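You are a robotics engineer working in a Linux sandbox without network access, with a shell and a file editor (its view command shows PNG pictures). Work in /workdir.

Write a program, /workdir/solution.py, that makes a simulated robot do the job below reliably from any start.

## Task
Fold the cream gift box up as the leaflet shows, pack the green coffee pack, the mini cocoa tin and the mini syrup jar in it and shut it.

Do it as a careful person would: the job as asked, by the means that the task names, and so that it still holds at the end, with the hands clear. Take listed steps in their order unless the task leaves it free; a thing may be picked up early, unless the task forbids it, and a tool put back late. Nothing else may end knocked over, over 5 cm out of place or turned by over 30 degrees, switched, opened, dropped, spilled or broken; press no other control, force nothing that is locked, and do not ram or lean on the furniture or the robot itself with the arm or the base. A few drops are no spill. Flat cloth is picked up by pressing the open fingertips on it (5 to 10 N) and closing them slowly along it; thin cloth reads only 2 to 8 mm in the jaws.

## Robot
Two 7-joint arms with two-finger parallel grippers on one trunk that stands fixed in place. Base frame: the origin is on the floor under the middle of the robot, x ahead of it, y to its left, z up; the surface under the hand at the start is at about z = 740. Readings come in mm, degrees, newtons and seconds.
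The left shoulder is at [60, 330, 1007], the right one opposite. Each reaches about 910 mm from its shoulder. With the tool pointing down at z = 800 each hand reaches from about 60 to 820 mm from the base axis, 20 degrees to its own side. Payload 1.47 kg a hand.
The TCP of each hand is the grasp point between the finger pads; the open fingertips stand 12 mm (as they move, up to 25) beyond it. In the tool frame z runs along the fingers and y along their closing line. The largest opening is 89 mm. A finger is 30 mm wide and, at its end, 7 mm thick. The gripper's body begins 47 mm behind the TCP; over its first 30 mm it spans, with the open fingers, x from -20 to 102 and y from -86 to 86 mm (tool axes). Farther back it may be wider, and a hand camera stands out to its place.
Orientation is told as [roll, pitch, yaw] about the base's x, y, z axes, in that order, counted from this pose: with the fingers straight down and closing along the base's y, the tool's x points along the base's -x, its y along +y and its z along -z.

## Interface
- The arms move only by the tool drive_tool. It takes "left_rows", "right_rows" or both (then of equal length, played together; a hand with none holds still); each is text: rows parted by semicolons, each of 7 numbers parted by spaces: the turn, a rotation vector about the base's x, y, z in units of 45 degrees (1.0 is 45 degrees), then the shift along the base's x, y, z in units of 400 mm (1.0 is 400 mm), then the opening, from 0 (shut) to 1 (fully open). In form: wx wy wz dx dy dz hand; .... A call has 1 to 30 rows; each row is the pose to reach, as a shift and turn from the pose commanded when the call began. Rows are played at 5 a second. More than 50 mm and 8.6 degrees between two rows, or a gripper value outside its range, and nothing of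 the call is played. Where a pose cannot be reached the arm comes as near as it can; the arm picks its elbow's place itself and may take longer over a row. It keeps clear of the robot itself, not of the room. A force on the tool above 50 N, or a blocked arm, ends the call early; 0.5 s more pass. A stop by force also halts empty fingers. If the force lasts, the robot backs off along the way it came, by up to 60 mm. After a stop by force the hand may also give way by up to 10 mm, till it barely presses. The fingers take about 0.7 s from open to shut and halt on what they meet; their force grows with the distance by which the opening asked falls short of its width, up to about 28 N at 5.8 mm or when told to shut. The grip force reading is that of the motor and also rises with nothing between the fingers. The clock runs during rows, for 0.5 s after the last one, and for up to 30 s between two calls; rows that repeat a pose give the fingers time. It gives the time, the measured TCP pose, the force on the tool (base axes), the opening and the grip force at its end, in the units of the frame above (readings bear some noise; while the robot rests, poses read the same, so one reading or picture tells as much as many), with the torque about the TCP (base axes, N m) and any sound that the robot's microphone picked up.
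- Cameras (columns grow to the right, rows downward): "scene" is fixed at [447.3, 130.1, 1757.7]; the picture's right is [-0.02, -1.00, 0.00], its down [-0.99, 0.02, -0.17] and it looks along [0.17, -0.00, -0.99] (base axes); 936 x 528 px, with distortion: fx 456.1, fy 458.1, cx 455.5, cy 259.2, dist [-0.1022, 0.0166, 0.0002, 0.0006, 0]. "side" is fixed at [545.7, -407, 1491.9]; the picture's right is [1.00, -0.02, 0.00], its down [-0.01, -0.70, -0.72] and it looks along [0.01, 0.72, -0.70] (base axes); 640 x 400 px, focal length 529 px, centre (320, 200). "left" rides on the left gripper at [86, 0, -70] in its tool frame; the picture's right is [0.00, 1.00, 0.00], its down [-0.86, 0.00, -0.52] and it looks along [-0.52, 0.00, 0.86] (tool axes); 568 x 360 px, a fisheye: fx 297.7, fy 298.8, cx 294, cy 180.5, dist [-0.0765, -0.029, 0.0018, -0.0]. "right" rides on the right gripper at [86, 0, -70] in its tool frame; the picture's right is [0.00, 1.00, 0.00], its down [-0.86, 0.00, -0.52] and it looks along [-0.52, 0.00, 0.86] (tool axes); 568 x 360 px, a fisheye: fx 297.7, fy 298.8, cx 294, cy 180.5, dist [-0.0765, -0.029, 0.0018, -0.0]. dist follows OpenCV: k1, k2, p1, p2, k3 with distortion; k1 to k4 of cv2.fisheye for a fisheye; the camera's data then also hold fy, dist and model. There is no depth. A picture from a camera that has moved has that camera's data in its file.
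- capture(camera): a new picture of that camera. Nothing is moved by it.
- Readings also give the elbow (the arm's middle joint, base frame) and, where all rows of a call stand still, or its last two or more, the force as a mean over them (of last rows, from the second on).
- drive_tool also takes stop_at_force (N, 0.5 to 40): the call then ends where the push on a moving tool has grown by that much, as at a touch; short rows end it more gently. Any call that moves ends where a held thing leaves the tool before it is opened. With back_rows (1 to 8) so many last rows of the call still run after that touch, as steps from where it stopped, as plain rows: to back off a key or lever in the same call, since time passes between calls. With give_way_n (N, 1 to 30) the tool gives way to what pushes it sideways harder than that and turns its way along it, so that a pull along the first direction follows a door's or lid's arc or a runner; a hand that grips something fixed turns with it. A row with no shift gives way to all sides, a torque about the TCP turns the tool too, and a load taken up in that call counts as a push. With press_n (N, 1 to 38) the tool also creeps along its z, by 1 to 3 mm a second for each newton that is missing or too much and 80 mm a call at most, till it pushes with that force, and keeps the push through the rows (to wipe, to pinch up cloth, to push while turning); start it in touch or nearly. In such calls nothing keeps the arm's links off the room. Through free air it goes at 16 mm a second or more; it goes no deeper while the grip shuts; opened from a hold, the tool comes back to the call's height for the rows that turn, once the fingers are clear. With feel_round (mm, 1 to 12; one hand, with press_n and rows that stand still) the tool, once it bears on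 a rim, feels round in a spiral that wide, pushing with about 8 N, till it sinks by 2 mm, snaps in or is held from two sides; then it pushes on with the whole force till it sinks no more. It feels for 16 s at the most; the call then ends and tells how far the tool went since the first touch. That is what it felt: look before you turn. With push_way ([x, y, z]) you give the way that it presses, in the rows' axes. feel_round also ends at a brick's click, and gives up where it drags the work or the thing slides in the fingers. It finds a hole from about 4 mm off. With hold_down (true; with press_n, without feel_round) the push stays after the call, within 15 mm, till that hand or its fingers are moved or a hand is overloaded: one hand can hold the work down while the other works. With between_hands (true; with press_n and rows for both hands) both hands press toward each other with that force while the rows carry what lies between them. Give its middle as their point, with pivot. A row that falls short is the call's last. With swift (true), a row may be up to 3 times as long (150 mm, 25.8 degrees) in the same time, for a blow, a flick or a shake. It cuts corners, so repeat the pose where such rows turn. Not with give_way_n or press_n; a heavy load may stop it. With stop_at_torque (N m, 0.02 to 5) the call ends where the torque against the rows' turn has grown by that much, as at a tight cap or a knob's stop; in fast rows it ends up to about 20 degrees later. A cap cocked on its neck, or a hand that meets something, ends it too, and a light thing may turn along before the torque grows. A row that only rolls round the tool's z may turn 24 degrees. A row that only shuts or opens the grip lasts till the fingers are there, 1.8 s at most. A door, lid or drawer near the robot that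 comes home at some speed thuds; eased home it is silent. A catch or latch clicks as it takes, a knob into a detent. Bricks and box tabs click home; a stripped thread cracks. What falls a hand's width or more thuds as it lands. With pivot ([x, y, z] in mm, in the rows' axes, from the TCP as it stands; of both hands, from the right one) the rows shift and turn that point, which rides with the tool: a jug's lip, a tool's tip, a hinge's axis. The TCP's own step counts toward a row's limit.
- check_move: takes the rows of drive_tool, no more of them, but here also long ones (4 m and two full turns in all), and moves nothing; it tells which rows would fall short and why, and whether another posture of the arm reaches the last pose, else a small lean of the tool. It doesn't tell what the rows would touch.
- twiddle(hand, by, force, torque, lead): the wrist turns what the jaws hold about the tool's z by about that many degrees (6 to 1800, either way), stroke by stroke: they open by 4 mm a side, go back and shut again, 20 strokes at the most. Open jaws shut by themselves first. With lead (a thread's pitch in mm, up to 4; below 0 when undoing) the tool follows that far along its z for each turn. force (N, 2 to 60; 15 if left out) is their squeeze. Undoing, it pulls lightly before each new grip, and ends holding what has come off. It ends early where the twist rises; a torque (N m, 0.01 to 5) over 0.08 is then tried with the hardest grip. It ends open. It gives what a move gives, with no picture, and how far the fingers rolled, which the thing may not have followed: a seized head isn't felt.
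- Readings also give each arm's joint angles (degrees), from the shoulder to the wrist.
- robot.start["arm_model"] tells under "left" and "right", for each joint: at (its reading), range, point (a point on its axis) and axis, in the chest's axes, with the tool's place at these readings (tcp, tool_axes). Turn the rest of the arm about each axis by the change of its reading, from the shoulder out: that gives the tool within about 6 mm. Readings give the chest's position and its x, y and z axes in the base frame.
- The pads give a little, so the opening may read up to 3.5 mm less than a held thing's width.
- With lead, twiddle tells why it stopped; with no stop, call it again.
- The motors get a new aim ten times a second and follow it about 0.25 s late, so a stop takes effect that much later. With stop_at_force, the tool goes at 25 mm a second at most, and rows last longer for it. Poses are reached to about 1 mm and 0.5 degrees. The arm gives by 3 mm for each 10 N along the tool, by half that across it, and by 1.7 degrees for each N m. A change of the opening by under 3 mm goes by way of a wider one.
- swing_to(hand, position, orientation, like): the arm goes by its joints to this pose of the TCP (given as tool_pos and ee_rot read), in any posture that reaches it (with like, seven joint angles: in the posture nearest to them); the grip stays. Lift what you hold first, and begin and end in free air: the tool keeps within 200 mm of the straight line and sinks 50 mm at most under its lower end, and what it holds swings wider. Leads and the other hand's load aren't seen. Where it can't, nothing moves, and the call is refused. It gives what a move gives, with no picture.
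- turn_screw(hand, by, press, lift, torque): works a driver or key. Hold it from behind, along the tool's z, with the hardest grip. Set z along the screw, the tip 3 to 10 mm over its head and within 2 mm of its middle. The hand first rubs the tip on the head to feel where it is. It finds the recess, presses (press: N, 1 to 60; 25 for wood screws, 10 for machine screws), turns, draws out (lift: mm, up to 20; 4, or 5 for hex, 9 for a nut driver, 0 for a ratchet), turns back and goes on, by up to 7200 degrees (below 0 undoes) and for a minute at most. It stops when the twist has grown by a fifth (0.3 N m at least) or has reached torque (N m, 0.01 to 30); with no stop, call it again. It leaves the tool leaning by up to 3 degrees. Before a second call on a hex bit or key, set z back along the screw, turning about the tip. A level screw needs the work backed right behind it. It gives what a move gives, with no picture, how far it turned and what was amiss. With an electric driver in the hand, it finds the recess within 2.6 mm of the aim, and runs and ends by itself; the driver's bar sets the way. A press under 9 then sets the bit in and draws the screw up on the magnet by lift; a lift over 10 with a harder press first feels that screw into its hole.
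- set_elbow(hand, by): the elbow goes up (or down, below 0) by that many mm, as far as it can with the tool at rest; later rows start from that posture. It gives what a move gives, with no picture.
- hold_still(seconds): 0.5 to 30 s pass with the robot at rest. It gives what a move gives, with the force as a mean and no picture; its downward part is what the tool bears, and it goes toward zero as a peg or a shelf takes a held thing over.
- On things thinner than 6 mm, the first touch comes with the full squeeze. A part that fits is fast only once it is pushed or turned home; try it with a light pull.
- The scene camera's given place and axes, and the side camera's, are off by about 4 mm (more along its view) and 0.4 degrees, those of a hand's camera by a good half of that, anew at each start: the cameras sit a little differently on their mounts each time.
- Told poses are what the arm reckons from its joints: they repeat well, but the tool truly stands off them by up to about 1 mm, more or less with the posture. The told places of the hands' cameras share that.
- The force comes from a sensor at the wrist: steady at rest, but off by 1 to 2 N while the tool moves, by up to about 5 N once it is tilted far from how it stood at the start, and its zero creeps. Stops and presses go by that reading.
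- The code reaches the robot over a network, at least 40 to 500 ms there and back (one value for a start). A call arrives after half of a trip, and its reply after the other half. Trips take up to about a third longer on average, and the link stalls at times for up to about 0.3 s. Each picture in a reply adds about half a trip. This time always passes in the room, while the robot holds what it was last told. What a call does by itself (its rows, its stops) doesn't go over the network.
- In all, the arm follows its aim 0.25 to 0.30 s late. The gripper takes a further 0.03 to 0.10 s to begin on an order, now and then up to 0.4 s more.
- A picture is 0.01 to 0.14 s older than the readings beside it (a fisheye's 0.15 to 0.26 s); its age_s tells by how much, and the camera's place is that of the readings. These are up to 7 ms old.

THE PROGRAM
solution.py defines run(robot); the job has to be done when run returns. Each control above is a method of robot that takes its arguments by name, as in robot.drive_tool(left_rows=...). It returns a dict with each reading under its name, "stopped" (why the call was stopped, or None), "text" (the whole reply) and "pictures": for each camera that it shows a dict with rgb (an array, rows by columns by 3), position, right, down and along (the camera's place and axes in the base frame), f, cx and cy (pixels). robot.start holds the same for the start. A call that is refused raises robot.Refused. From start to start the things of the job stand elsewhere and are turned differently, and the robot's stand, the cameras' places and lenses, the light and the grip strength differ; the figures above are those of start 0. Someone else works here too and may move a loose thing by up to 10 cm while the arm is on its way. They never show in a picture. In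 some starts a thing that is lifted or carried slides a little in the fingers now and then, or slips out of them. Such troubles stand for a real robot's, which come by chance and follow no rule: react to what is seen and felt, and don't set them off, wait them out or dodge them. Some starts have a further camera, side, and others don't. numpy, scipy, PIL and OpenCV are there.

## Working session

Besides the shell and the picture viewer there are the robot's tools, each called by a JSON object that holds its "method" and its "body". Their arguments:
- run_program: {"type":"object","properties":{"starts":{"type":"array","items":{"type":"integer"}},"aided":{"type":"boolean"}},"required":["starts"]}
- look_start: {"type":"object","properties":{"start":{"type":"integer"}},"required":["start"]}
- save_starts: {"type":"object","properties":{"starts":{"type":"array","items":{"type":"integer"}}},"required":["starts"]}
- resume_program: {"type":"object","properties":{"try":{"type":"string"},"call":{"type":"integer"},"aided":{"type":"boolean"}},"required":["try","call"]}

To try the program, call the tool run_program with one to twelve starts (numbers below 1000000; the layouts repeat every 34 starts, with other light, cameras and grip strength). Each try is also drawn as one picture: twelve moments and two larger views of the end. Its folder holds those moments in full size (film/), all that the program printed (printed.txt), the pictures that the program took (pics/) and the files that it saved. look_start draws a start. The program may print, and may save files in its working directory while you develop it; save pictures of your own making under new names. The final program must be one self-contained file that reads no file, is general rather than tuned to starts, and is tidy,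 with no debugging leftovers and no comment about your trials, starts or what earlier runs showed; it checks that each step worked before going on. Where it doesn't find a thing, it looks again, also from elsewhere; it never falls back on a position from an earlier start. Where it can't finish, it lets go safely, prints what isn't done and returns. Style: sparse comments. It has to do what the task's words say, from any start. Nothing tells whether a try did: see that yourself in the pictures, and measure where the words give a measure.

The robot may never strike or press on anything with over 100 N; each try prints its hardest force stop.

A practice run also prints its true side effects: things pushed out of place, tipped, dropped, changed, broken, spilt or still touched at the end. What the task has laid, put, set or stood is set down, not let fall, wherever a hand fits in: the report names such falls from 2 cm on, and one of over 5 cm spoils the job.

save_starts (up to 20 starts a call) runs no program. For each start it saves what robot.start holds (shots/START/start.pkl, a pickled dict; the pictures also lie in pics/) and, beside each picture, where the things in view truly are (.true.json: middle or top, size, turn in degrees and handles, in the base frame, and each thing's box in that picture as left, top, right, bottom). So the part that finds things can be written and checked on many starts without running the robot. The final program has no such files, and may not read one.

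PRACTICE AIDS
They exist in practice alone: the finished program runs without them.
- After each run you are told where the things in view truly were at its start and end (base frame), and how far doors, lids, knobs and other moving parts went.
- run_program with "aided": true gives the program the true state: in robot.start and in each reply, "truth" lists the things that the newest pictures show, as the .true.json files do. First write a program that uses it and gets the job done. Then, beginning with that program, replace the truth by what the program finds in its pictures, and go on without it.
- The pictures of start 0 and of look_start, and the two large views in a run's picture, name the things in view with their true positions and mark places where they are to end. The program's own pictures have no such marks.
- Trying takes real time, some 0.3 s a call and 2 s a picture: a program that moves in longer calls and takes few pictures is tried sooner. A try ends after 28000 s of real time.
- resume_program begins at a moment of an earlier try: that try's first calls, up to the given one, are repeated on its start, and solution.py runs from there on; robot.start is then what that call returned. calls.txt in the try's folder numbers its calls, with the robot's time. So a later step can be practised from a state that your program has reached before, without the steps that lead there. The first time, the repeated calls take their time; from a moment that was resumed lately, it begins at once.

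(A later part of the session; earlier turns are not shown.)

```bash
cd /workdir; cut -c1-230 runs/046_start8/log.txt; echo; cut -c1-230 runs/046_start1/log.txt
```

```text
== find the box c0 t0  box[552, 104, 741] 9 t0
plan 0 least 82 swing R c0 t0 F[0. 0. 0.] gap88.9  box[552, 104, 741] 9 t0
   swing right [-13. -41.   2. 142.   1.  79.  78.] [-14. -41.   3. 143.   2.  78.  78.] 6.3
spot coffee pack [598.4 455.5] -1 0.92 c4 t8  box[552, 104, 741] 9 t0
spot cocoa tin [516.4 359.1] -2 0.90 c4 t8  box[552, 104, 741] 9 t0
spot syrup jar [663.8 309.5] -8 0.66 c4 t8  box[552, 104, 741] 9 t0
plan 0 least 55 swing L c4 t8 F[-0.2  0.   0.1] gap88.9  box[552, 104, 741] 9 t0
   swing left [  -8.    7.   35.  104.   -5.   70. -152.] [ -12.    8.   39.  104.   -5.   70. -151.] 16.8
plan 0 least 49 L c8 t18 F[-0.3  0.3  0.2] gap88.9  box[552, 104, 741] 9 t0
survey [97.3 94.9 98.3] [ 0.2 -2.4  6.   0.2  0.2  0. ] [-0.5  0.9 -1.5 -0.1  0.  -0.2] c10 t23  box[552, 104, 741] 9 t0
spot coffee pack [602.6 448.7] -1 0.92 c10 t23  box[552, 104, 741] 9 t0
spot cocoa tin [521.2 353.1] -0 0.90 c10 t23  box[552, 104, 741] 9 t0
spot syrup jar [667.9 304.5] -9 0.72 c10 t23  box[552, 104, 741] 9 t0
spot coffee pack [602.5 449.7] -4 0.98 c10 t23  box[552, 104, 741] 9 t0
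spot cocoa tin [521.  352.8] -8 1.00 c10 t23  box[552, 104, 741] 9 t0
spot syrup jar [667.8 303.4] -7 0.69 c10 t23  box[552, 104, 741] 9 t0
spot coffee pack [603.2 449.8] -2 0.93 c10 t23  box[552, 104, 741] 9 t0
spot cocoa tin [521.7 352.5] -1 1.00 c10 t23  box[552, 104, 741] 9 t0
spot syrup jar [668.1 302.3] 3 0.52 c10 t23  box[552, 104, 741] 9 t0
== raise the front wall c10 t23  box[552, 104, 741] 9 t0
plan 0 least 44 swing R c10 t23 F[-0.1  0.2 -0.1] gap39.5  box[552, 104, 741] 9 t0
   swing right [  28.   20.   18.  101.   -8.   61. -136.] [  25.   20.   22.  100.   -9.   62. -134.] 31.3
plan 0 least 47 L c13 t32 F[ 0.1 -0.4  0.1] gap88.9  box[552, 104, 741] 9 t0
locate [551.  105.1] 8.6 share 0.68/0.68 c16 t36  box[552, 104, 741] 9 t0
locate [551.5 104.9] 8.8 share 0.66/0.66 c26 t45  box[552, 104, 741] 8 t0
level 1.4 R c31 t51 F[-1.3 -0.5  3.7] gap25.5  box[552, 104, 741] 8 t0
edge at 6.5 R c38 t59 F[-9.  -1.8  3. ] gap25.5  box[552, 104, 741] 8 t0
lifted R c40 t67 F[-0.4  0.1 -0.4] gap25.5 F=37 box[556, 105, 741] 11 t0
plan 0 least 56 swing L c42 t70 F[-0.4  0.1  0.1] gap0.0 F=37 box[554, 105, 741] 11 t0
   swing left [  9. -42.  -2. 143.  -2.  79. -82.] [ 11. -42.  -3. 143.  -2.  79. -81.] 76.8
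plan 0 least 76 swing R c45 t78 F[-0.3  0.2 -0.1] gap25.5 F=37 box[554, 105, 741] 11 t0
   swing right [  6. -42. -12. 142.  -8.  79.  88.] [  4. -42. -11. 142.  -7.  79.  87.] 84.5
locate [553.8 105.7] 10.9 share 0.91/0.91 c50 t86 F=37 box[554, 105, 741] 11 t0
confirm front best 39 [18 18 17 19 20 22 26 26 27 29 39 60 79 91 47 35 20 21 19 18 14] c52 t86 F=37 box[554, 105, 741] 11 t0
== raise the back wall c52 t86 F=37 box[554, 105, 741] 11 t0
locate [553.8 105.7] 11.0 share 0.92/0.91 c54 t86 F=37 box[554, 105, 741] 11 t0
spot coffee pack [602.6 448.9] -1 0.98 c55 t86 F=37 box[554, 105, 741] 11 t0
spot cocoa tin [521.1 353.1] -1 1.00 c55 t86 F=37 box[554, 105, 741] 11 t0
spot syrup jar [667.4 304. ] 3 0.70 c55 t86 F=37 box[554, 105, 741] 11 t0
plan 0 least 51 swing R c55 t86 F[0.1 0.2 0. ] gap39.5 F=37 box[554, 105, 741] 11 t0
   swing right [ 69.  20. -35.  88.  12.  76. 111.] [ 67.  20. -33.  88.  11.  76. 112.] 91.7
locate [553.9 105.7] 11.0 share 0.84/0.84 c60 t93 F=37 box[554, 105, 741] 11 t0
take front wall R c63 t101 F[-5.9 -2.6 16.6] gap14.8 F=56 box[577, 111, 741] 11 t0
Trouble in the step "raise the back wall": the front wall is not in the fingers: they read 14.8 mm
plan 0 least 47 R c65 t104 F[-0.1  0.5 -0.2] gap32.7 F=38 box[579, 111, 742] 11 t0
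== raise the back wall c66 t108 F=38 box[579, 111, 742] 11 t0
locate [578.4 112. ] 11.5 share 0.76/0.76 c68 t108 F=38 box[579, 111, 742] 11 t0
spot coffee pack [602.7 448.8] -1 0.98 c69 t108 F=38 box[579, 111, 742] 11 t0
spot cocoa tin [521.1 353.1] -1 1.00 c69 t108 F=38 box[579, 111, 742] 11 t0
spot syrup jar [667.1 303.6] 21 0.69 c69 t108 F=38 box[579, 111, 742] 11 t0
plan 0 least 43 R c69 t108 F[ 0.4  0.2 -0.5] gap40.7 F=38 box[579, 111, 742] 11 t0
locate [578.5 111.9] 11.5 share 0.70/0.70 c72 t113 F=38 box[579, 111, 742] 11 t0
take front wall R c75 t121 F[ 2.2  0.2 11.8] gap2.7 F=88 box[586, 114, 741] 11 t0
plan 0 least 52 L c76 t124 F[0.  0.  0.2] gap39.9 F=87 box[476, 21, 742] 0 t0
locate [474.1  20.5] 0.6 share 0.50/0.50 c80 t127 F=88 box[474, 21, 741] 0 t0
plan 0 least 42 L c80 t127 F[0.3 0.  0. ] gap88.9 F=88 box[474, 21, 741] 0 t0
tipped R c91 t145 F[ 5.1  4.5 -2.7] gap3.0 F=56 B=33 Lo=2 box[484, 19, 770] 1 t33
pushed L c100 t161 F[ 6.  -0.1  3.6] gap0.0 F=51 B=136 lid=2 tuck=-4 Lbe=-2 Ro=2 box[475, 18, 750] 0 t10
confirm back best 63 [ 5  4  3  2  1  0  0  0  0  0  0  0  3  4  3  0  1  1  1  1  2 50 42 36 28 30 28 22 24 26] c104 t167 F=88 B=64 Lbe~-2 box[473, 18, 741] 0 t0
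== turn in the left ears c104 t167 F=88 B=64 Lbe~-2 box[473, 18, 741] 0 t0
plan 0 least 47 swing L c104 t167 F[0.  0.1 0.3] gap0.0 F=88 B=64 Lbe~-2 box[473, 18, 741] 0 t0
   swing left [ -91.  -58.   62.  133.   80.  119. -133.] [ -90.  -55.   62.  133.   79.  117. -132.] 172.6
rear L c108 t179 F[-0.6  1.2  1.6] gap0.0 F=89 B=60 Lbe=145 box[471, 18, 741] 0 t0
front L c110 t185 F[0.6 0.6 0.1] gap0.0 F=89 B=59 Lfe=146 Lbe=74 box[471, 18, 741] 0 t0
risen L c115 t196 F[-0.1  0.6  0.2] gap0.0 F=56 B~59 Lfe=83 Lbe=84 Lo=80 Lt=8 Li=7 box[475, 15, 742] -1 t0
confirm left wall best 36 [27 31 31 30 31 36 50 61 52 66 94 93 95 74 75 45 48 47 41] c119 t200 F=88 B=58 Lfe=80 Lbe~84 Lo=29 box[473, 16, 741] 0 t0
== turn in the right ears c119 t200 F=88 B=58 Lfe=80 Lbe~84 Lo=29 box[473, 16, 741] 0 t0
plan 0 least 16 L c119 t200 F[-0.3  0.2  0. ] gap0.0 F=88 B=58 Lfe=80 Lbe~84 Lo=29 box[473, 16, 741] 0 t0
take front wall L c122 t212 F[-3.3  0.2  0.2] gap3.0 F=89 B=58 Lfe=80 Lbe=74 Lo=24 box[472, 16, 741] -1 t0
plan 0 least 24 swing R c124 t215 F[0.2 0.2 0. ] gap23.9 F=89 B=59 Lfe=80 Lbe=74 Lo=26 box[475, 17, 742] 1 t1
   swing right [  41.   13.  -46.  106.   56.   78. -114.] [  38.   12.  -41.  106.   55.   77. -113.] 223.3
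rear R c128 t229 F[-1.4 -0.5  0. ] gap0.0 F=89 B=59 Lfe=80 Lbe=74 Lo=27 Rbe=149 box[475, 17, 742] 1 t1
front R c130 t235 F[ 0.3 -0.9 -0.4] gap0.0 F=89 B~59 Lfe=80 Lbe=74 Lo=27 Rfe=158 Rbe=76 box[475, 17, 742] 1 t1
risen R c135 t248 F[-0.2 -0.9 -0.2] gap0.0 F=58 B~59 Lfe=74 Lbe=73 Lo=28 Rfe=87 Rbe=87 Ro=86 Rt=7 Ri=6 box[474, 17, 741] 1 t0
confirm right wall best 51 [27 25 23 23 23 25 23 22 21 21 21 20 24 26 27 27 27 28 28] c139 t252 F=89 B=58 Lfe=76 Lbe=73 Lo=18 Rfe=84 Rbe~87 Ro=38 box[475, 17, 742] 1 t0
== lock the left wall c139 t252 F=89 B=58 Lfe=76 Lbe=73 Lo=18 Rfe=84 Rbe~87 Ro=38 box[475, 17, 742] 1 t0
plan 0 least 28 R c139 t252 F[-0.5  0.  -0.4] gap0.0 F=89 B=58 Lfe=76 Lbe=73 Lo=18 Rfe=84 Rbe~87 Ro=38 box[475, 17, 742] 1 t0
take pair of ears R c143 t262 F[-0.5 -2.5  0.2] gap3.0 F=90 B=58 Lfe=78 Lbe=73 Lo=19 Rfe=94 Rbe=94 Ro=38 box[475, 17, 742] 1 t0
ears R c152 t272 F[-0.7 -2.1  9.3] gap3.0 F=90 B=59 Lfe=79 Lbe=73 Lo=17 Rfe=93 Rbe=94 Ro=38 box[473, 19, 741] -1 t0
plan 0 least 30 L c152 t272 F[ 0.5 -0.3  0. ] gap23.9 F=90 B=59 Lfe=79 Lbe=73 Lo=17 Rfe=93 Rbe=94 Ro=38 box[473, 19, 741] -1 t0
down L c155 t282 F[ 0.1 -0.7  0.1] gap36.1 F=90 B~59 Lfe=75 Lbe=73 Lo=12 Lt=10 Li=21 Rfe=94 Rbe=96 Ro=38 box[474, 18, 741] -1 t0
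take side wall L c160 t288 F[ 0.7 -0.2 -0.3] gap2.7 F=90 B~59 Lfe=88 Lbe=73 Lo=19 Lt=10 Li=21 Rfe=94 Rbe=96 Ro=38 box[474, 18, 741] -2 t0
Trouble in the step "lock the left wall": the side wall is not in the fingers: they read 2.7 mm
plan 0 least 31 swing L c164 t293 F[ 0.1 -0.3 -0.1] gap20.9 F~90 B~58 Lfe=74 Lbe=73 Lo=19 Lt=10 Li=21 Rfe=80 Rbe=76 Ro=38 box[473, 21, 741] -1 t0
   swing left [ -64.  -66.   41.  139.   38.   98. -128.] [ -62.  -65.   41.  140.   37.   97. -126.] 303.1
plan 0 least 63 swing R c167 t304 F[-0.4  0.1  0. ] gap20.9 F=53 B=58 Lfe=74 Lbe~73 Lo~19 Lt~10 Li~21 Rfe=80 Rbe=76 Ro=38 box[473, 21, 741] -1 t0
   swing right [ 25. -46. -25. 142. -18.  82.  99.] [ 21. -45. -23. 142. -16.  81.  97.] 311.0
== lock the left wall c170 t312 F=53 B~58 Lfe=74 Lbe=73 Lo=19 Lt=10 Li=21 Rfe=80 Rbe~76 Ro=38 box[473, 21, 741] -1 t0
locate [471.8  19.2] -0.5 share 0.50/0.50 c172 t312 F=53 B~58 Lfe=74 Lbe=73 Lo=19 Lt=10 Li=21 Rfe=80 Rbe~76 Ro=38 box[473, 21, 741] -1 t0
spot coffee pack [602.7 448.8] -1 0.90 c173 t312 F=53 B~58 Lfe=74 Lbe=73 Lo=19 Lt=10 Li=21 Rfe=80 Rbe~76 Ro=38 box[473, 21, 741] -1 t0
spot cocoa tin [521.1 353.2] -0 1.00 c173 t312 F=53 B~58 Lfe=74 Lbe=73 Lo=19 Lt=10 Li=21 Rfe=80 Rbe~76 Ro=38 box[473, 21, 741] -1 t0
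spot syrup jar [667.1 304.2] -1 0.68 c173 t312 F=53 B~58 Lfe=74 Lbe=73 Lo=19 Lt=10 Li=21 Rfe=80 Rbe~76 Ro=38 box[473, 21, 741] -1 t0
plan 0 least 24 swing R c173 t312 F[-0.1  0.4 -0.1] gap39.9 F=53 B~58 Lfe=74 Lbe=73 Lo=19 Lt=10 Li=21 Rfe=80 Rbe~76 Ro=38 box[473, 21, 741] -1 t0
   swing right [ 67. -25. -36. 131. -15.  71. 130.] [ 62. -24. -32. 131. -13.  70. 128.] 316.9
locate [472.4  19.1] -0.3 share 0.48/0.47 c178 t319 F=53 B=58 Lfe=74 Lbe=73 Lo~19 Lt~10 Li~21 Rfe=80 Rbe=76 Ro=38 box[473, 21, 741] -1 t0
take front wall R c181 t332 F[-0.3 -0.5  6.5] gap9.1 F=78 B=58 Lfe=74 Lbe=73 Lo~19 Lt~10 Li~21 Rfe=79 Rbe=76 Ro=37 box[480, 22, 741] 0 t0
Trouble in the step "lock the left wall": the front wall is not in the fingers: they read 9.1 mm
plan 0 least 43 R c183 t335 F[-0.1  0.6  0.2] gap27.7 F=53 B=59 Lfe=74 Lbe=73 Lo~20 Lt~10 Li~21 Rfe=79 Rbe=76 Ro=37 box[488, 22, 741] 0 t0
== lock the left wall c184 t338 F=53 B~59 Lfe=74 Lbe=73 Lo=20 Lt=10 Li=21 Rfe=79 Rbe~76 Ro=37 box[488, 22, 741] 0 t0
locate [487.1  19.4] 0.9 share 0.50/0.50 c186 t338 F=53 B~59 Lfe=74 Lbe=73 Lo=20 Lt=10 Li=21 Rfe=79 Rbe~76 Ro=37 box[488, 22, 741] 0 t0
spot coffee pack [602.8 448.9] -1 0.98 c187 t338 F=53 B~59 Lfe=74 Lbe=73 Lo=20 Lt=10 Li=21 Rfe=79 Rbe~76 Ro=37 box[488, 22, 741] 0 t0
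spot cocoa tin [521.1 353.2] -0 1.00 c187 t338 F=53 B~59 Lfe=74 Lbe=73 Lo=20 Lt=10 Li=21 Rfe=79 Rbe~76 Ro=37 box[488, 22, 741] 0 t0
spot syrup jar [666.9 304.5] -3 0.64 c187 t338 F=53 B~59 Lfe=74 Lbe=73 Lo=20 Lt=10 Li=21 Rfe=79 Rbe~76 Ro=37 box[488, 22, 741] 0 t0
plan 0 least 25 swing R c187 t338 F[0.  0.1 0.1] gap39.5 F=53 B~59 Lfe=74 Lbe=73 Lo=20 Lt=10 Li=21 Rfe=79 Rbe~76 Ro=37 box[488, 22, 741] 0 t0
   swing right [ 67. -22. -37. 129. -14.  70. 126.] [ 63. -20. -34. 128. -12.  70. 124.] 342.1
locate [487.3  19.4] 1.0 share 0.47/0.47 c192 t344 F=53 B=59 Lfe=74 Lbe=73 Lo~20 Lt~10 Li~21 Rfe=79 Rbe=76 Ro=37 box[488, 22, 741] 0 t0
take front wall R c195 t356 F[-0.3 -0.2  5.1] gap9.1 F=79 B=59 Lfe=74 Lbe=73 Lo~20 Lt~10 Li~21 Rfe=79 Rbe=76 Ro=37 box[495, 23, 741] 1 t0
Trouble in the step "lock the left wall": the front wall is not in the fingers: they read 9.1 mm
plan 0 least 43 R c197 t359 F[0.2 0.1 0.1] gap27.7 F=53 B=59 Lfe=74 Lbe=73 Lo~19 Lt~10 Li~21 Rfe=80 Rbe=76 Ro=36 box[502, 23, 741] 2 t0
Not done: lock the left wall, lock the right wall, seat the side walls, pack the coffee pack, pack the cocoa tin, pack the syrup jar, bend the tuck flap, fold the right wing, fold the left wing, shut the lid, check the lid

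== find the box c0 t0  box[570, 143, 741] -26 t0
plan 0 least 57 swing R c0 t0 F[0. 0. 0.] gap88.9  box[570, 143, 741] -26 t0
   swing right [  6. -42. -12. 142.  -8.  79.  88.] [  4. -42. -10. 142.  -7.  79.  87.] 7.5
spot coffee pack [761.1 426.8] 8 0.73 c4 t9  box[570, 143, 741] -26 t0
spot cocoa tin [605.6 439. ] -1 1.00 c4 t9  box[570, 143, 741] -26 t0
spot syrup jar [687.6 415.4] 11 0.71 c4 t9  box[570, 143, 741] -26 t0
plan 0 least 30 swing L c4 t9 F[ 0.2 -0.1 -0.2] gap88.9  box[570, 143, 741] -26 t0
   swing left [ -10.   13.   37.   99.   -8.   72. -151.] [ -10.   12.   36.   99.   -8.   71. -151.] 19.6
plan 0 least 59 L c8 t21 F[0.1 0.1 0.1] gap88.9  box[570, 143, 741] -26 t0
survey [98.1 95.2 99.6] [-1.7  0.3 -8.7 -0.2 -0.   0. ] [ 2.1  0.9 -1.  -0.2  0.  -0.1] c10 t27  box[570, 143, 741] -26 t0
spot coffee pack [758.4 429.7] 8 0.76 c10 t27  box[570, 143, 741] -26 t0
spot cocoa tin [601.2 442.3] -3 0.99 c10 t27  box[570, 143, 741] -26 t0
spot syrup jar [676.8 415.1] 27 0.71 c10 t27  box[570, 143, 741] -26 t0
spot coffee pack [759.4 430.8] 10 0.87 c10 t27  box[570, 143, 741] -26 t0
spot cocoa tin [601.3 443.7] -15 1.00 c10 t27  box[570, 143, 741] -26 t0
spot syrup jar [677.9 416.2] 17 0.67 c10 t27  box[570, 143, 741] -26 t0
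spot coffee pack [759.8 429. ] 8 0.87 c10 t27  box[570, 143, 741] -26 t0
spot cocoa tin [603.2 440.9] 2 1.00 c10 t27  box[570, 143, 741] -26 t0
spot syrup jar [678.4 413.9] 19 0.80 c10 t27  box[570, 143, 741] -26 t0
== raise the front wall c10 t27  box[570, 143, 741] -26 t0
plan 0 least 88 swing L c10 t27 F[ 0.2 -0.1 -0.1] gap88.9  box[570, 143, 741] -26 t0
   swing left [-68. -53.  61. 125.  45.  88. 128.] [-67. -51.  61. 126.  43.  87. 129.] 33.8
plan 0 least 41 R c13 t36 F[ 0.1 -0.1 -0.2] gap40.0  box[570, 143, 741] -26 t0
locate [570.6 142.7] -25.7 share 0.76/0.76 c16 t39  box[570, 143, 741] -26 t0
locate [570.8 142.9] -25.7 share 0.70/0.70 c27 t49  box[570, 143, 741] -26 t0
level 0.7 L c32 t55 F[ 0.9 -0.2  1.5] gap25.6  box[570, 143, 741] -26 t0
edge at 5.0 L c38 t61 F[-7.   3.3  2.2] gap25.6  box[572, 143, 741] -26 t0
lifted L c40 t69 F[ 0.4  0.3 -0.1] gap25.6 F=38 box[574, 142, 741] -27 t0
plan 0 least 44 R c42 t72 F[ 0.  -0.2 -0.5] gap0.0 F=38 box[572, 142, 742] -27 t0
plan 0 least 106 swing L c43 t75 F[0.1 0.1 0.1] gap25.6 F=38 box[572, 142, 742] -27 t0
   swing left [ -47.  -55.   35.  141.   28.   89. -115.] [ -42.  -52.   33.  141.   25.   87. -112.] 82.4
locate [572.3 141.6] -27.1 share 0.94/0.94 c48 t83 F=38 box[572, 142, 742] -27 t0
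confirm front best 39 [ 16  17  16  17  18  18  19  15  14  19  27  36 105 108  84  30  19  10   7   8  13] c50 t83 F=38 box[572, 142, 742] -27 t0
== raise the back wall c50 t83 F=38 box[572, 142, 742] -27 t0
locate [572.3 141.7] -27.1 share 0.94/0.94 c52 t83 F=38 box[572, 142, 742] -27 t0
spot coffee pack [758.3 429.6] 8 0.71 c53 t83 F=38 box[572, 142, 742] -27 t0
spot cocoa tin [601.4 442.2] -6 1.00 c53 t83 F=38 box[572, 142, 742] -27 t0
spot syrup jar [676.6 415.1] 29 0.67 c53 t83 F=38 box[572, 142, 742] -27 t0
plan 0 least 49 swing R c53 t83 F[ 0.   0.3 -0.1] gap40.0 F=38 box[572, 142, 742] -27 t0
   swing right [ 75.  36. -44.  69.  24.  84. 152.] [ 74.  35. -42.  70.  23.  83. 152.] 89.7
locate [572.2 141.4] -27.0 share 0.83/0.83 c58 t91 F=38 box[572, 142, 742] -27 t0
take front wall R c61 t99 F[-5.5 -0.2 13.1] gap16.9 F=53 box[592, 134, 741] -27 t0
Trouble in the step "raise the back wall": the front wall is not in the fingers: they read 16.9 mm
plan 0 least 25 R c63 t102 F[ 0.1  0.  -0.3] gap34.9 F=38 box[593, 133, 742] -27 t0
== raise the back wall c64 t106 F=38 box[593, 133, 742] -27 t0
locate [592.7 133.2] -26.7 share 0.87/0.87 c66 t106 F=38 box[593, 133, 742] -27 t0
spot coffee pack [758.6 429.7] 8 0.78 c67 t106 F=38 box[593, 133, 742] -27 t0
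spot cocoa tin [601.4 442.2] -3 1.00 c67 t106 F=38 box[593, 133, 742] -27 t0
spot syrup jar [676.5 415.1] 5 0.71 c67 t106 F=38 box[593, 133, 742] -27 t0
plan 0 least 26 R c67 t106 F[0.  0.1 0.1] gap39.6 F=38 box[593, 133, 742] -27 t0
locate [592.5 132.9] -26.7 share 0.74/0.74 c70 t112 F=38 box[593, 133, 742] -27 t0
take front wall R c73 t120 F[ 3.1 -1.  12.1] gap3.2 F=88 box[600, 131, 741] -27 t0
plan 0 least 78 L c74 t123 F[ 0.  -0.1  0. ] gap39.6 F=88 box[482, 24, 741] 0 t0
locate [481.2  21.9] 0.1 share 0.44/0.45 c78 t126 F=89 box[481, 22, 741] 0 t0
plan 0 least 42 L c78 t126 F[-0.1 -0.1  0. ] gap88.6 F=89 box[481, 22, 741] 0 t0
tipped R c90 t143 F[1.  3.6 0.2] gap3.2 F=56 B=33 Lo=2 box[491, 20, 770] 2 t34
pushed L c99 t159 F[ 4.9 -0.7  3.9] gap0.0 F=52 B=136 lid=2 tuck=-3 Lbe=-2 Ro=2 box[480, 18, 749] 0 t9
confirm back best 63 [ 2  0  1  3  2  2  4  2  4  4  4  2  1  1  3  5  0  1  0  0  0 11 11  7  8  6  5  2  3  1] c103 t165 F=89 B=63 Lbe~-2 box[477, 16, 741] 0 t0
== turn in the left ears c103 t165 F=89 B=63 Lbe~-2 box[477, 16, 741] 0 t0
plan 0 least 45 swing L c103 t165 F[ 0.2 -0.2  0.3] gap0.0 F=89 B=63 Lbe~-2 box[477, 16, 741] 0 t0
   swing left [ -91.  -58.   62.  133.   80.  120. -133.] [ -89.  -55.   62.  133.   78.  117. -133.] 170.0
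rear L c107 t176 F[0.  1.7 1.8] gap0.0 F=90 B=58 Lbe=143 box[476, 16, 741] 0 t0
front L c109 t182 F[1.2 0.5 0.5] gap0.0 F=90 B=58 Lfe=141 Lbe=73 box[477, 15, 741] 0 t0
risen L c114 t193 F[-0.1  0.8  0.4] gap0.0 F=57 B~58 Lfe=81 Lbe=81 Lo=77 Lt=12 Li=7 box[479, 15, 741] 0 t0
confirm left wall best 9 [48 47 50 52 48 33 23 11 13 18 19  5  8 13 15  9  5  5  4] c118 t197 F=89 B=58 Lfe=75 Lbe~81 Lo=17 Lt=5 box[477, 15, 741] 0 t0
Trouble in the step "turn in the left ears": the crease of the left wall is not bent enough
plan 0 least 72 L c121 t202 F[ 0.6 -0.5  0.6] gap0.0 F=52 B=58 Lfe=71 Lbe~81 Lo~26 Lt~5 box[489, 15, 741] 0 t0
plan 0 least 49 R c122 t204 F[-0.4  0.5  0.4] gap20.9 F=52 B=58 Lfe=71 Lbe=73 Lo~26 Lt~5 box[489, 15, 741] 0 t0
== turn in the left ears c123 t206 F=52 B~58 Lfe=71 Lbe=73 Lo=26 Lt=5 box[489, 15, 741] 0 t0
locate [485.6  19.9] -2.6 share 0.29/0.31 c125 t206 F=52 B~58 Lfe=71 Lbe=73 Lo=26 Lt=5 box[489, 15, 741] 0 t0
plan 0 least 44 swing L c125 t206 F[ 0.  -0.2  0.1] gap40.0 F=52 B~58 Lfe=71 Lbe=73 Lo=26 Lt=5 box[489, 15, 741] 0 t0
   swing left [-19. -14.  48. 112.  11.  77. 160.] [-19. -14.  48. 112.  10.  78. 161.] 214.9
locate [497.7  10.3] 2.2 share 0.22/0.23 c131 t217 F=52 B=58 Lfe=71 Lbe=73 Lo=26 Lt=5 box[489, 15, 741] 0 t0
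plan 0 least 44 swing L c131 t217 F[0.2 0.  0.2] gap88.9 F=52 B=58 Lfe=71 Lbe=73 Lo=26 Lt=5 box[489, 15, 741] 0 t0
   swing left [ 22.  18.  28.  82.  -9.  82. -55.] [ 22.  19.  29.  81.  -9.  82. -54.] 223.5
locate [484.7  20.6] -3.1 share 0.24/0.23 c137 t224 F=52 B=58 Lfe~71 Lbe~73 Lo~26 Lt~5 box[489, 15, 741] 0 t0
plan 0 least 77 L c137 t224 F[0.2 0.  0.2] gap88.9 F=52 B=58 Lfe~71 Lbe~73 Lo~26 Lt~5 box[489, 15, 741] 0 t0
spot coffee pack [758.5 429.6] 8 0.77 c140 t229 F~52 B=58 Lfe=71 Lbe=73 Lo=26 Lt=5 box[489, 15, 741] 0 t0
spot cocoa tin [601.3 442.3] 0 1.00 c140 t229 F~52 B=58 Lfe=71 Lbe=73 Lo=26 Lt=5 box[489, 15, 741] 0 t0
spot syrup jar [684.1 418.2] 14 0.69 c140 t229 F~52 B=58 Lfe=71 Lbe=73 Lo=26 Lt=5 box[489, 15, 741] 0 t0
plan 0 least -26 R c140 t229 F[-0.5  0.6  0.3] gap40.0 F~52 B=58 Lfe=71 Lbe=73 Lo=26 Lt=5 box[489, 15, 741] 0 t0
Trouble in the step "turn in the left ears": the right arm has no room for its next move
plan 0 least 31 L c140 t229 F[ 0.3 -0.3  0.3] gap88.9 F~52 B=58 Lfe=71 Lbe=73 Lo=26 Lt=5 box[489, 15, 741] 0 t0
== turn in the left ears c141 t234 F=52 B~58 Lfe=71 Lbe=73 Lo=26 Lt=5 box[489, 15, 741] 0 t0
locate [485.3  20.1] -2.8 share 0.29/0.32 c143 t234 F=52 B~58 Lfe=71 Lbe=73 Lo=26 Lt=5 box[489, 15, 741] 0 t0
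plan 0 least 30 swing L c143 t234 F[ 0.  -0.2  0.1] gap40.3 F=52 B~58 Lfe=71 Lbe=73 Lo=26 Lt=5 box[489, 15, 741] 0 t0
   swing left [  1. -10.  30. 112.   5.  76. 165.] [  0. -10.  31. 112.   5.  76. 165.] 241.8
locate [500.   10.5] 3.2 share 0.25/0.25 c149 t243 F=52 B=58 Lfe=71 Lbe=73 Lo=26 Lt=5 box[489, 15, 741] 0 t0
plan 0 least 30 swing L c149 t243 F[ 0.2 -0.2  0.3] gap88.6 F=52 B=58 Lfe=71 Lbe=73 Lo=26 Lt=5 box[489, 15, 741] 0 t0
   swing left [ -0. -16.  21. 118.   6.  77. -87.] [  0. -16.  20. 118.   6.  77. -86.] 250.7
locate [485.2  20.6] -2.5 share 0.25/0.24 c155 t253 F=52 B=58 Lfe~71 Lbe~73 Lo~26 Lt~5 box[489, 15, 741] 0 t0
plan 0 least 74 L c155 t253 F[ 0.2 -0.4  0.5] gap88.6 F=52 B=58 Lfe~71 Lbe~73 Lo~26 Lt~5 box[489, 15, 741] 0 t0
spot coffee pack [758.3 429.8] 8 0.82 c158 t258 F~52 B=58 Lfe=71 Lbe=73 Lo=26 Lt=5 box[489, 15, 741] 0 t0
spot cocoa tin [601.4 442.2] 1 1.00 c158 t258 F~52 B=58 Lfe=71 Lbe=73 Lo=26 Lt=5 box[489, 15, 741] 0 t0
spot syrup jar [683.9 418.3] 11 0.72 c158 t258 F~52 B=58 Lfe=71 Lbe=73 Lo=26 Lt=5 box[489, 15, 741] 0 t0
plan 0 least -26 R c158 t258 F[-0.3  0.4  0.2] gap40.0 F~52 B=58 Lfe=71 Lbe=73 Lo=26 Lt=5 box[489, 15, 741] 0 t0
Trouble in the step "turn in the left ears": the right arm has no room for its next move
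plan 0 least 44 L c158 t258 F[ 0.1 -0.4  0.4] gap88.6 F~52 B=58 Lfe=71 Lbe=73 Lo=26 Lt=5 box[489, 15, 741] 0 t0
Not done: turn in the left ears, turn in the right ears, lock the left wall, lock the right wall, seat the side walls, pack the coffee pack, pack the cocoa tin, pack the syrup jar, bend the tuck flap, fold the right wing, fold the
```

```bash
cd /workdir; cat dev_ctx4/steps.py | head -220
```

```text
# The blank, in the frame of its base: x toward the lid, y to the left. Hinges lie at half the card's thickness.
CARD, HALF_DEPTH, HALF_WIDTH, HEIGHT = 2.6, 51.4, 93.2, 51.1
EAR_HINGE, FLAP, LID, TUCK, WING_HINGE = 90., 108.3, 99.7, 45., 82.


def lowest(R, gap):
    """How far the lowest fingertip corner lies below the tip's middle."""
    return -min((R @ [x, y, 0])[2] for x in (-15, 15) for y in (-gap / 2 - 6, gap / 2 + 6))


def pin_pose(box, x, y, R):
    return box.at([x, y, CARD + 4 + lowest(R, 0)], R, 0)


class Lift:
    """Gets the fingers' narrow sides under the free edge of a flap that lies flat, and raises it.

    One finger drags the edge up by friction, the other stays on the table and then takes it over."""

    def __init__(self, edge, length, gap, camera=-1, first=1, lean=25.):
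        self.edge, self.length, self.gap, self.camera, self.first, self.lean = edge, length, gap, camera, first, lean
        self.offset = gap / 2 + 3
        self.level = 0.

    def pose(self, finger, x, z=None, lean=0., yaw=0., roll=0.):
        R = rot(Y, -lean) @ rot(Z, yaw * self.first) @ rot(X, roll * self.first) @ tool(-Z, self.camera * X)
        y = finger * self.first * self.offset
        corner = tip(self.gap, 15 * self.camera, -y * self.camera)
        floor = self.level + lowest(R, self.gap) + (R @ (corner - tip(self.gap)))[2]
        return self.edge.at([x, y, floor if z is None else max(z, floor)], R, self.gap, corner)

    def approach(self):
        return [self.pose(1, -7, 45, yaw=-4), self.pose(1, -7, 3, yaw=-4, roll=-.7)]

    def swap(self, x):
        return [self.pose(1, x + .5 * k / 3, yaw=-4, roll=7.5 * k / 3) for k in (1, 2, 3)] + [
            self.pose(1, x + .5, roll=7.5), self.pose(-1, x + .5, yaw=6, roll=7.5)]

    def arc(self, x, until):
        path = []
        for a in [a for a in (7, 10, 14, 19, 25, 32, 40, 50, 60, 70, 80, 90) if a < until] + [until]:
            lean = np.interp(a, [4, 25, 60, 90], [0, self.lean, self.lean, min(self.lean, 10)])
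            under, fade = np.interp(a, [10, 30, 60], [3, 5, 12]), max(0, 1 - a / 40)
            path.append(self.pose(-1, x * (.4 + .6 * fade) + self.length * (1 - cos(a)) + under * sin(lean),
                                  self.level + self.length * sin(a) - under * cos(lean), lean, 6 * fade, 7.5 * fade))
        return path

    def path(self, until):
        return self.approach() + self.arc(5, until)[1::3]

    def run(self, rig, h, push, until):
        rig.go(h, *self.approach())
        rest, start = rig.force(h), rig.cmd[h][0]
        touch = rig.feel(h, -Z, 1., 7, .8)
        if touch is None:
            raise Trouble('no table beside the flap')
        self.level = 3 - start[2] + rig.cmd[h][0][2] + touch / 3 + .3
        for x in np.arange(-1, 22, 1.5):
            rig.go(h, self.pose(1, x, yaw=-4, roll=-.7), step=2.5)
            f = self.edge.R.T @ (rig.force(h) - rest)
            if -f[0] - .4 * max(f[2], 0) > push:
                break
        else:
            raise Trouble('the edge of the flap was not felt')
        rig.go(h, *self.swap(x), turn=3)
        rig.go(h, *self.arc(x + .5, until), step=9, turn=5)


def front_grip(box, y, angle, camera, gap, roll=0.):
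    """Fingers astride the front wall, which stands at the given angle."""
    wall = box.sub([-HALF_DEPTH, y, CARD / 2], rot(Y, angle - 90))
    R = rot(X, roll) @ tool(-Z, camera * Y)
    return wall.at([0, 0, 13 + lowest(R, 0)], R, gap)
def raise_back(rig, box, y):
    """With the front wall in the right hand: creases the back wall's hinge, then bends it well past upright."""
    def tipped(angle):
        return shifted(front_grip(box, y, 90, -1, 0), box.R @ [1 - cos(angle), 0, sin(angle)] * 2 * HALF_DEPTH)

    leaning = rot(X, -35) @ tool(-Z, X)

    def push(angle, r, below):
        return box.at([HALF_DEPTH + r * cos(angle), 40, r * sin(angle) - below], leaning, 0, tip(0, -15))

    pin = pin_pose(box, 73, 50, rot(Y, 22) @ rot(X, -28) @ tool(-Z, X))
    rig.enter('left', [backed(pin, 60), pin, push(50, 230, 0), push(145, 110, 0)])
    rig.go('left', pin)
    rig.press('left', 30)
    st(rig,'pinned','left')
    rig.go('right', *[tipped(a) for a in range(10, 91, 10)], step=18)
    st(rig,'tipped','right'); snap(rig,'side','b1')
    rig.go('right', *[tipped(a) for a in range(80, 39, -10)], step=18)
    st(rig,'tipped','right')
    rig.go('left', backed(rig.cmd['left'], 15), step=8)
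    rig.go('left', backed(rig.cmd['left'], 60), push(50, 240, 0))
    rig.go('right', *[tipped(a) for a in (30, 20, 10, 0)], step=18)
    st(rig,'lowered','right'); snap(rig,'side','b2')
    rig.go('left', push(38, 220, 0), push(35, 208, 20), *[push(a, 196, 22) for a in range(40, 61, 10)], step=20)
    st(rig,'push60','left'); snap(rig,'side','c1')
    arc = [(70, 196, 22, 90), (80, 196, 22, 80), (90, 196, 30, 70), (98, 150, 0, 60), (105, 115, 0, 50), (115, 110, 0, 45)]
    rig.play({'left': [push(*a[:3]) for a in arc], 'right': [front_grip(box, y, a[3], -1, 0) for a in arc]}, step=20, turn=6)
    st(rig,'push115','left'); snap(rig,'side','c2')
    for a in (125,133,138,143,148):
        rig.go('left', push(a, 110, 0), step=12)
        st(rig,'push%d'%a,'left')
    snap(rig,'side','c3')
    rig.go('left', *[push(a, 110, 0) for a in (130,115,100,85)], push(80,150,0), push(75,196,0),push(75,230,0), step=20)
    st(rig,'released','left')
    rig.go('right', front_grip(box, y, 90, -1, 0), turn=6)
    st(rig,'front up','right'); snap(rig,'side','c4')


def leaning(side, camera, lean, toward=0.):
    """The hand leaning out to one side of the box, and toward its front."""
    return rot(Y, -toward) @ rot(X, -side * lean) @ tool(-Z, camera)


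def ear_sweep(box, side, end, wall_angle, angles):
    """The shut fingertips push an ear of the front (end -1) or back (end 1) wall round its hinge."""
    hinge = np.array([end * HALF_DEPTH, side * EAR_HINGE, CARD / 2])
    up = np.array([end * cos(wall_angle), 0, sin(wall_angle)])
    inward = np.array([-end * sin(wall_angle), 0, cos(wall_angle)])
    path = []
    for a in angles:
        along, normal = cos(a) * side * Y + sin(a) * inward, cos(a) * inward - sin(a) * side * Y
        R = leaning(side, -side * Y, 45, np.interp(a, [60, 140], [0, 20]) * (end > 0))
        stand_off = max(normal @ R @ p for x in (-1, 1) for y in (-1, 1) for p in ([15 * x, 6 * y, 0], [8 * x, 13 * y, -10]))
        path.append(box.at(hinge + 20 * up + 30 * along - (stand_off + CARD / 2) * normal, R, 0))
    return path


def tipped(box, side, angle):
    """The hand that holds the front wall, with the base raised about its back edge."""
    return shifted(holding(box, side, 90), box.R @ [1 - cos(angle), 0, sin(angle)] * 2 * HALF_DEPTH)


def holding(box, side, angle, gap=0.):
    return front_grip(box, side * 60, angle, side, gap)


def fold_ears(rig, box, side):
    h = HAND[side]
    R = leaning(side, -side * Y, 45)
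    angles = list(range(-20, 141, 20)) + [155]
    rear, front = ear_sweep(box, side, 1, 69, angles), ear_sweep(box, side, -1, 90, angles)
    rig.enter(h, [box.at([95, side * 175, 65], R, 0), rear[0], rear[-1], front[0], front[-1]])
    rig.go(h, *rear, step=14)
    st(rig,'rear',h); snap(rig,'side',h+'1')
    rig.go(h, *rear[-2:3:-1], box.at([0, side * 160, 40], R, 0), box.at([-75, side * 160, 40], R, 0), step=25)
    rig.go(h, *front, step=14)
    st(rig,'front',h)
    rig.go(h, *front[-2:3:-1], box.at([-25, side * 170, 45], R, 0), step=25)


def raise_flap(rig, box, side):
    h = HAND[side]

    def at(v, w, lean):
        return box.at([-22, side * v, w], leaning(side, -side * Y, lean), 0, tip(0, 15))

    rise = [at(HALF_WIDTH + r * cos(a), r * sin(a), lean)
            for a, r, lean in ((22, 97, 45), (34, 96, 45), (47, 96, 42), (60, 97, 36), (74, 97, 30), (88, 97, 25))]
    rig.go(h, at(220, 55, 45), at(218, 26, 45), step=25)
    rig.go(OTHER[h], tipped(box, -side, 16), tipped(box, -side, 32), step=18)
    rig.go(h, at(190, 26, 45), step=15)
    st(rig,'under',h); snap(rig,'side',h+'2')
    rig.go(OTHER[h], holding(box, -side, 58), step=10)
    st(rig,'lowered',h)
    rig.go(h, *rise, step=14)
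    st(rig,'risen',h)
    rig.go(h, *rise[-2:1:-1], at(185, 70, 40), at(185, 110, 35), step=25)
    rig.go(OTHER[h], holding(box, -side, 90), turn=6)
    st(rig,'rest',h); snap(rig,'side',h+'3')


def take_front(rig, box, side):
    """Passes the front wall from the other hand to this side's."""
    h = HAND[side]
    astride = holding(box, side, 90, 24)
    rig.enter(h, [backed(astride, 70), astride, holding(box, side, 58), tipped(box, side, 32)])
    rig.go(h, astride, step=25)
    print('took',rig.grip(h, 0))
    rig.grip(OTHER[h], 24)
    rig.go(OTHER[h], backed(rig.cmd[OTHER[h]], 90))
    st(rig,'handed',h)


def take_ears(rig, box, side):
    """Pinches both ears of one side and draws them down, which sets both long walls upright."""
    h = HAND[side]

    def at(u, w, gap, v=EAR_HINGE):
        return box.at([u, side * v, w], leaning(side, -X, 0, 9), gap)

    rig.enter(h, [at(4, 80, 30, 95), at(4, 26, 30), at(-2, 6, 0)])
    rig.go(h, at(4, 26, 30, 95), step=20)
    st(rig,'astride',h); snap(rig,h,'t1')
    rig.go(h, at(4, 26, 10), step=4)
    rig.go(h, at(4, 26, 0))
    rig.grip(h,0)
    st(rig,'pinched',h); snap(rig,h,'t2')
    for u, w in ((1.5, 19), (-.5, 12), (-2, 6), (-2, 2), (-2, -2)):
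        rig.go(h, at(u, w, 0), step=3)
        snap(rig,'scene','t3')
        st(rig,'drag %s'%box.into(rig.point(h,tip(0))),h)
        if rig.force(h)[2]>33: break
    snap(rig,h,'t4')




def roll_over(rig, box, side):
    """Stands a side wall up, rolls its inner wall over the ears and squeezes it home."""
    h = HAND[side]

    def heel(a, r, lean):
        return box.at([-12, side * (HALF_WIDTH + r * cos(a)), r * sin(a)], leaning(side, -X, lean, 8), 0,
                      tip(0, 0, -side * 13) - 10 * Z)
```

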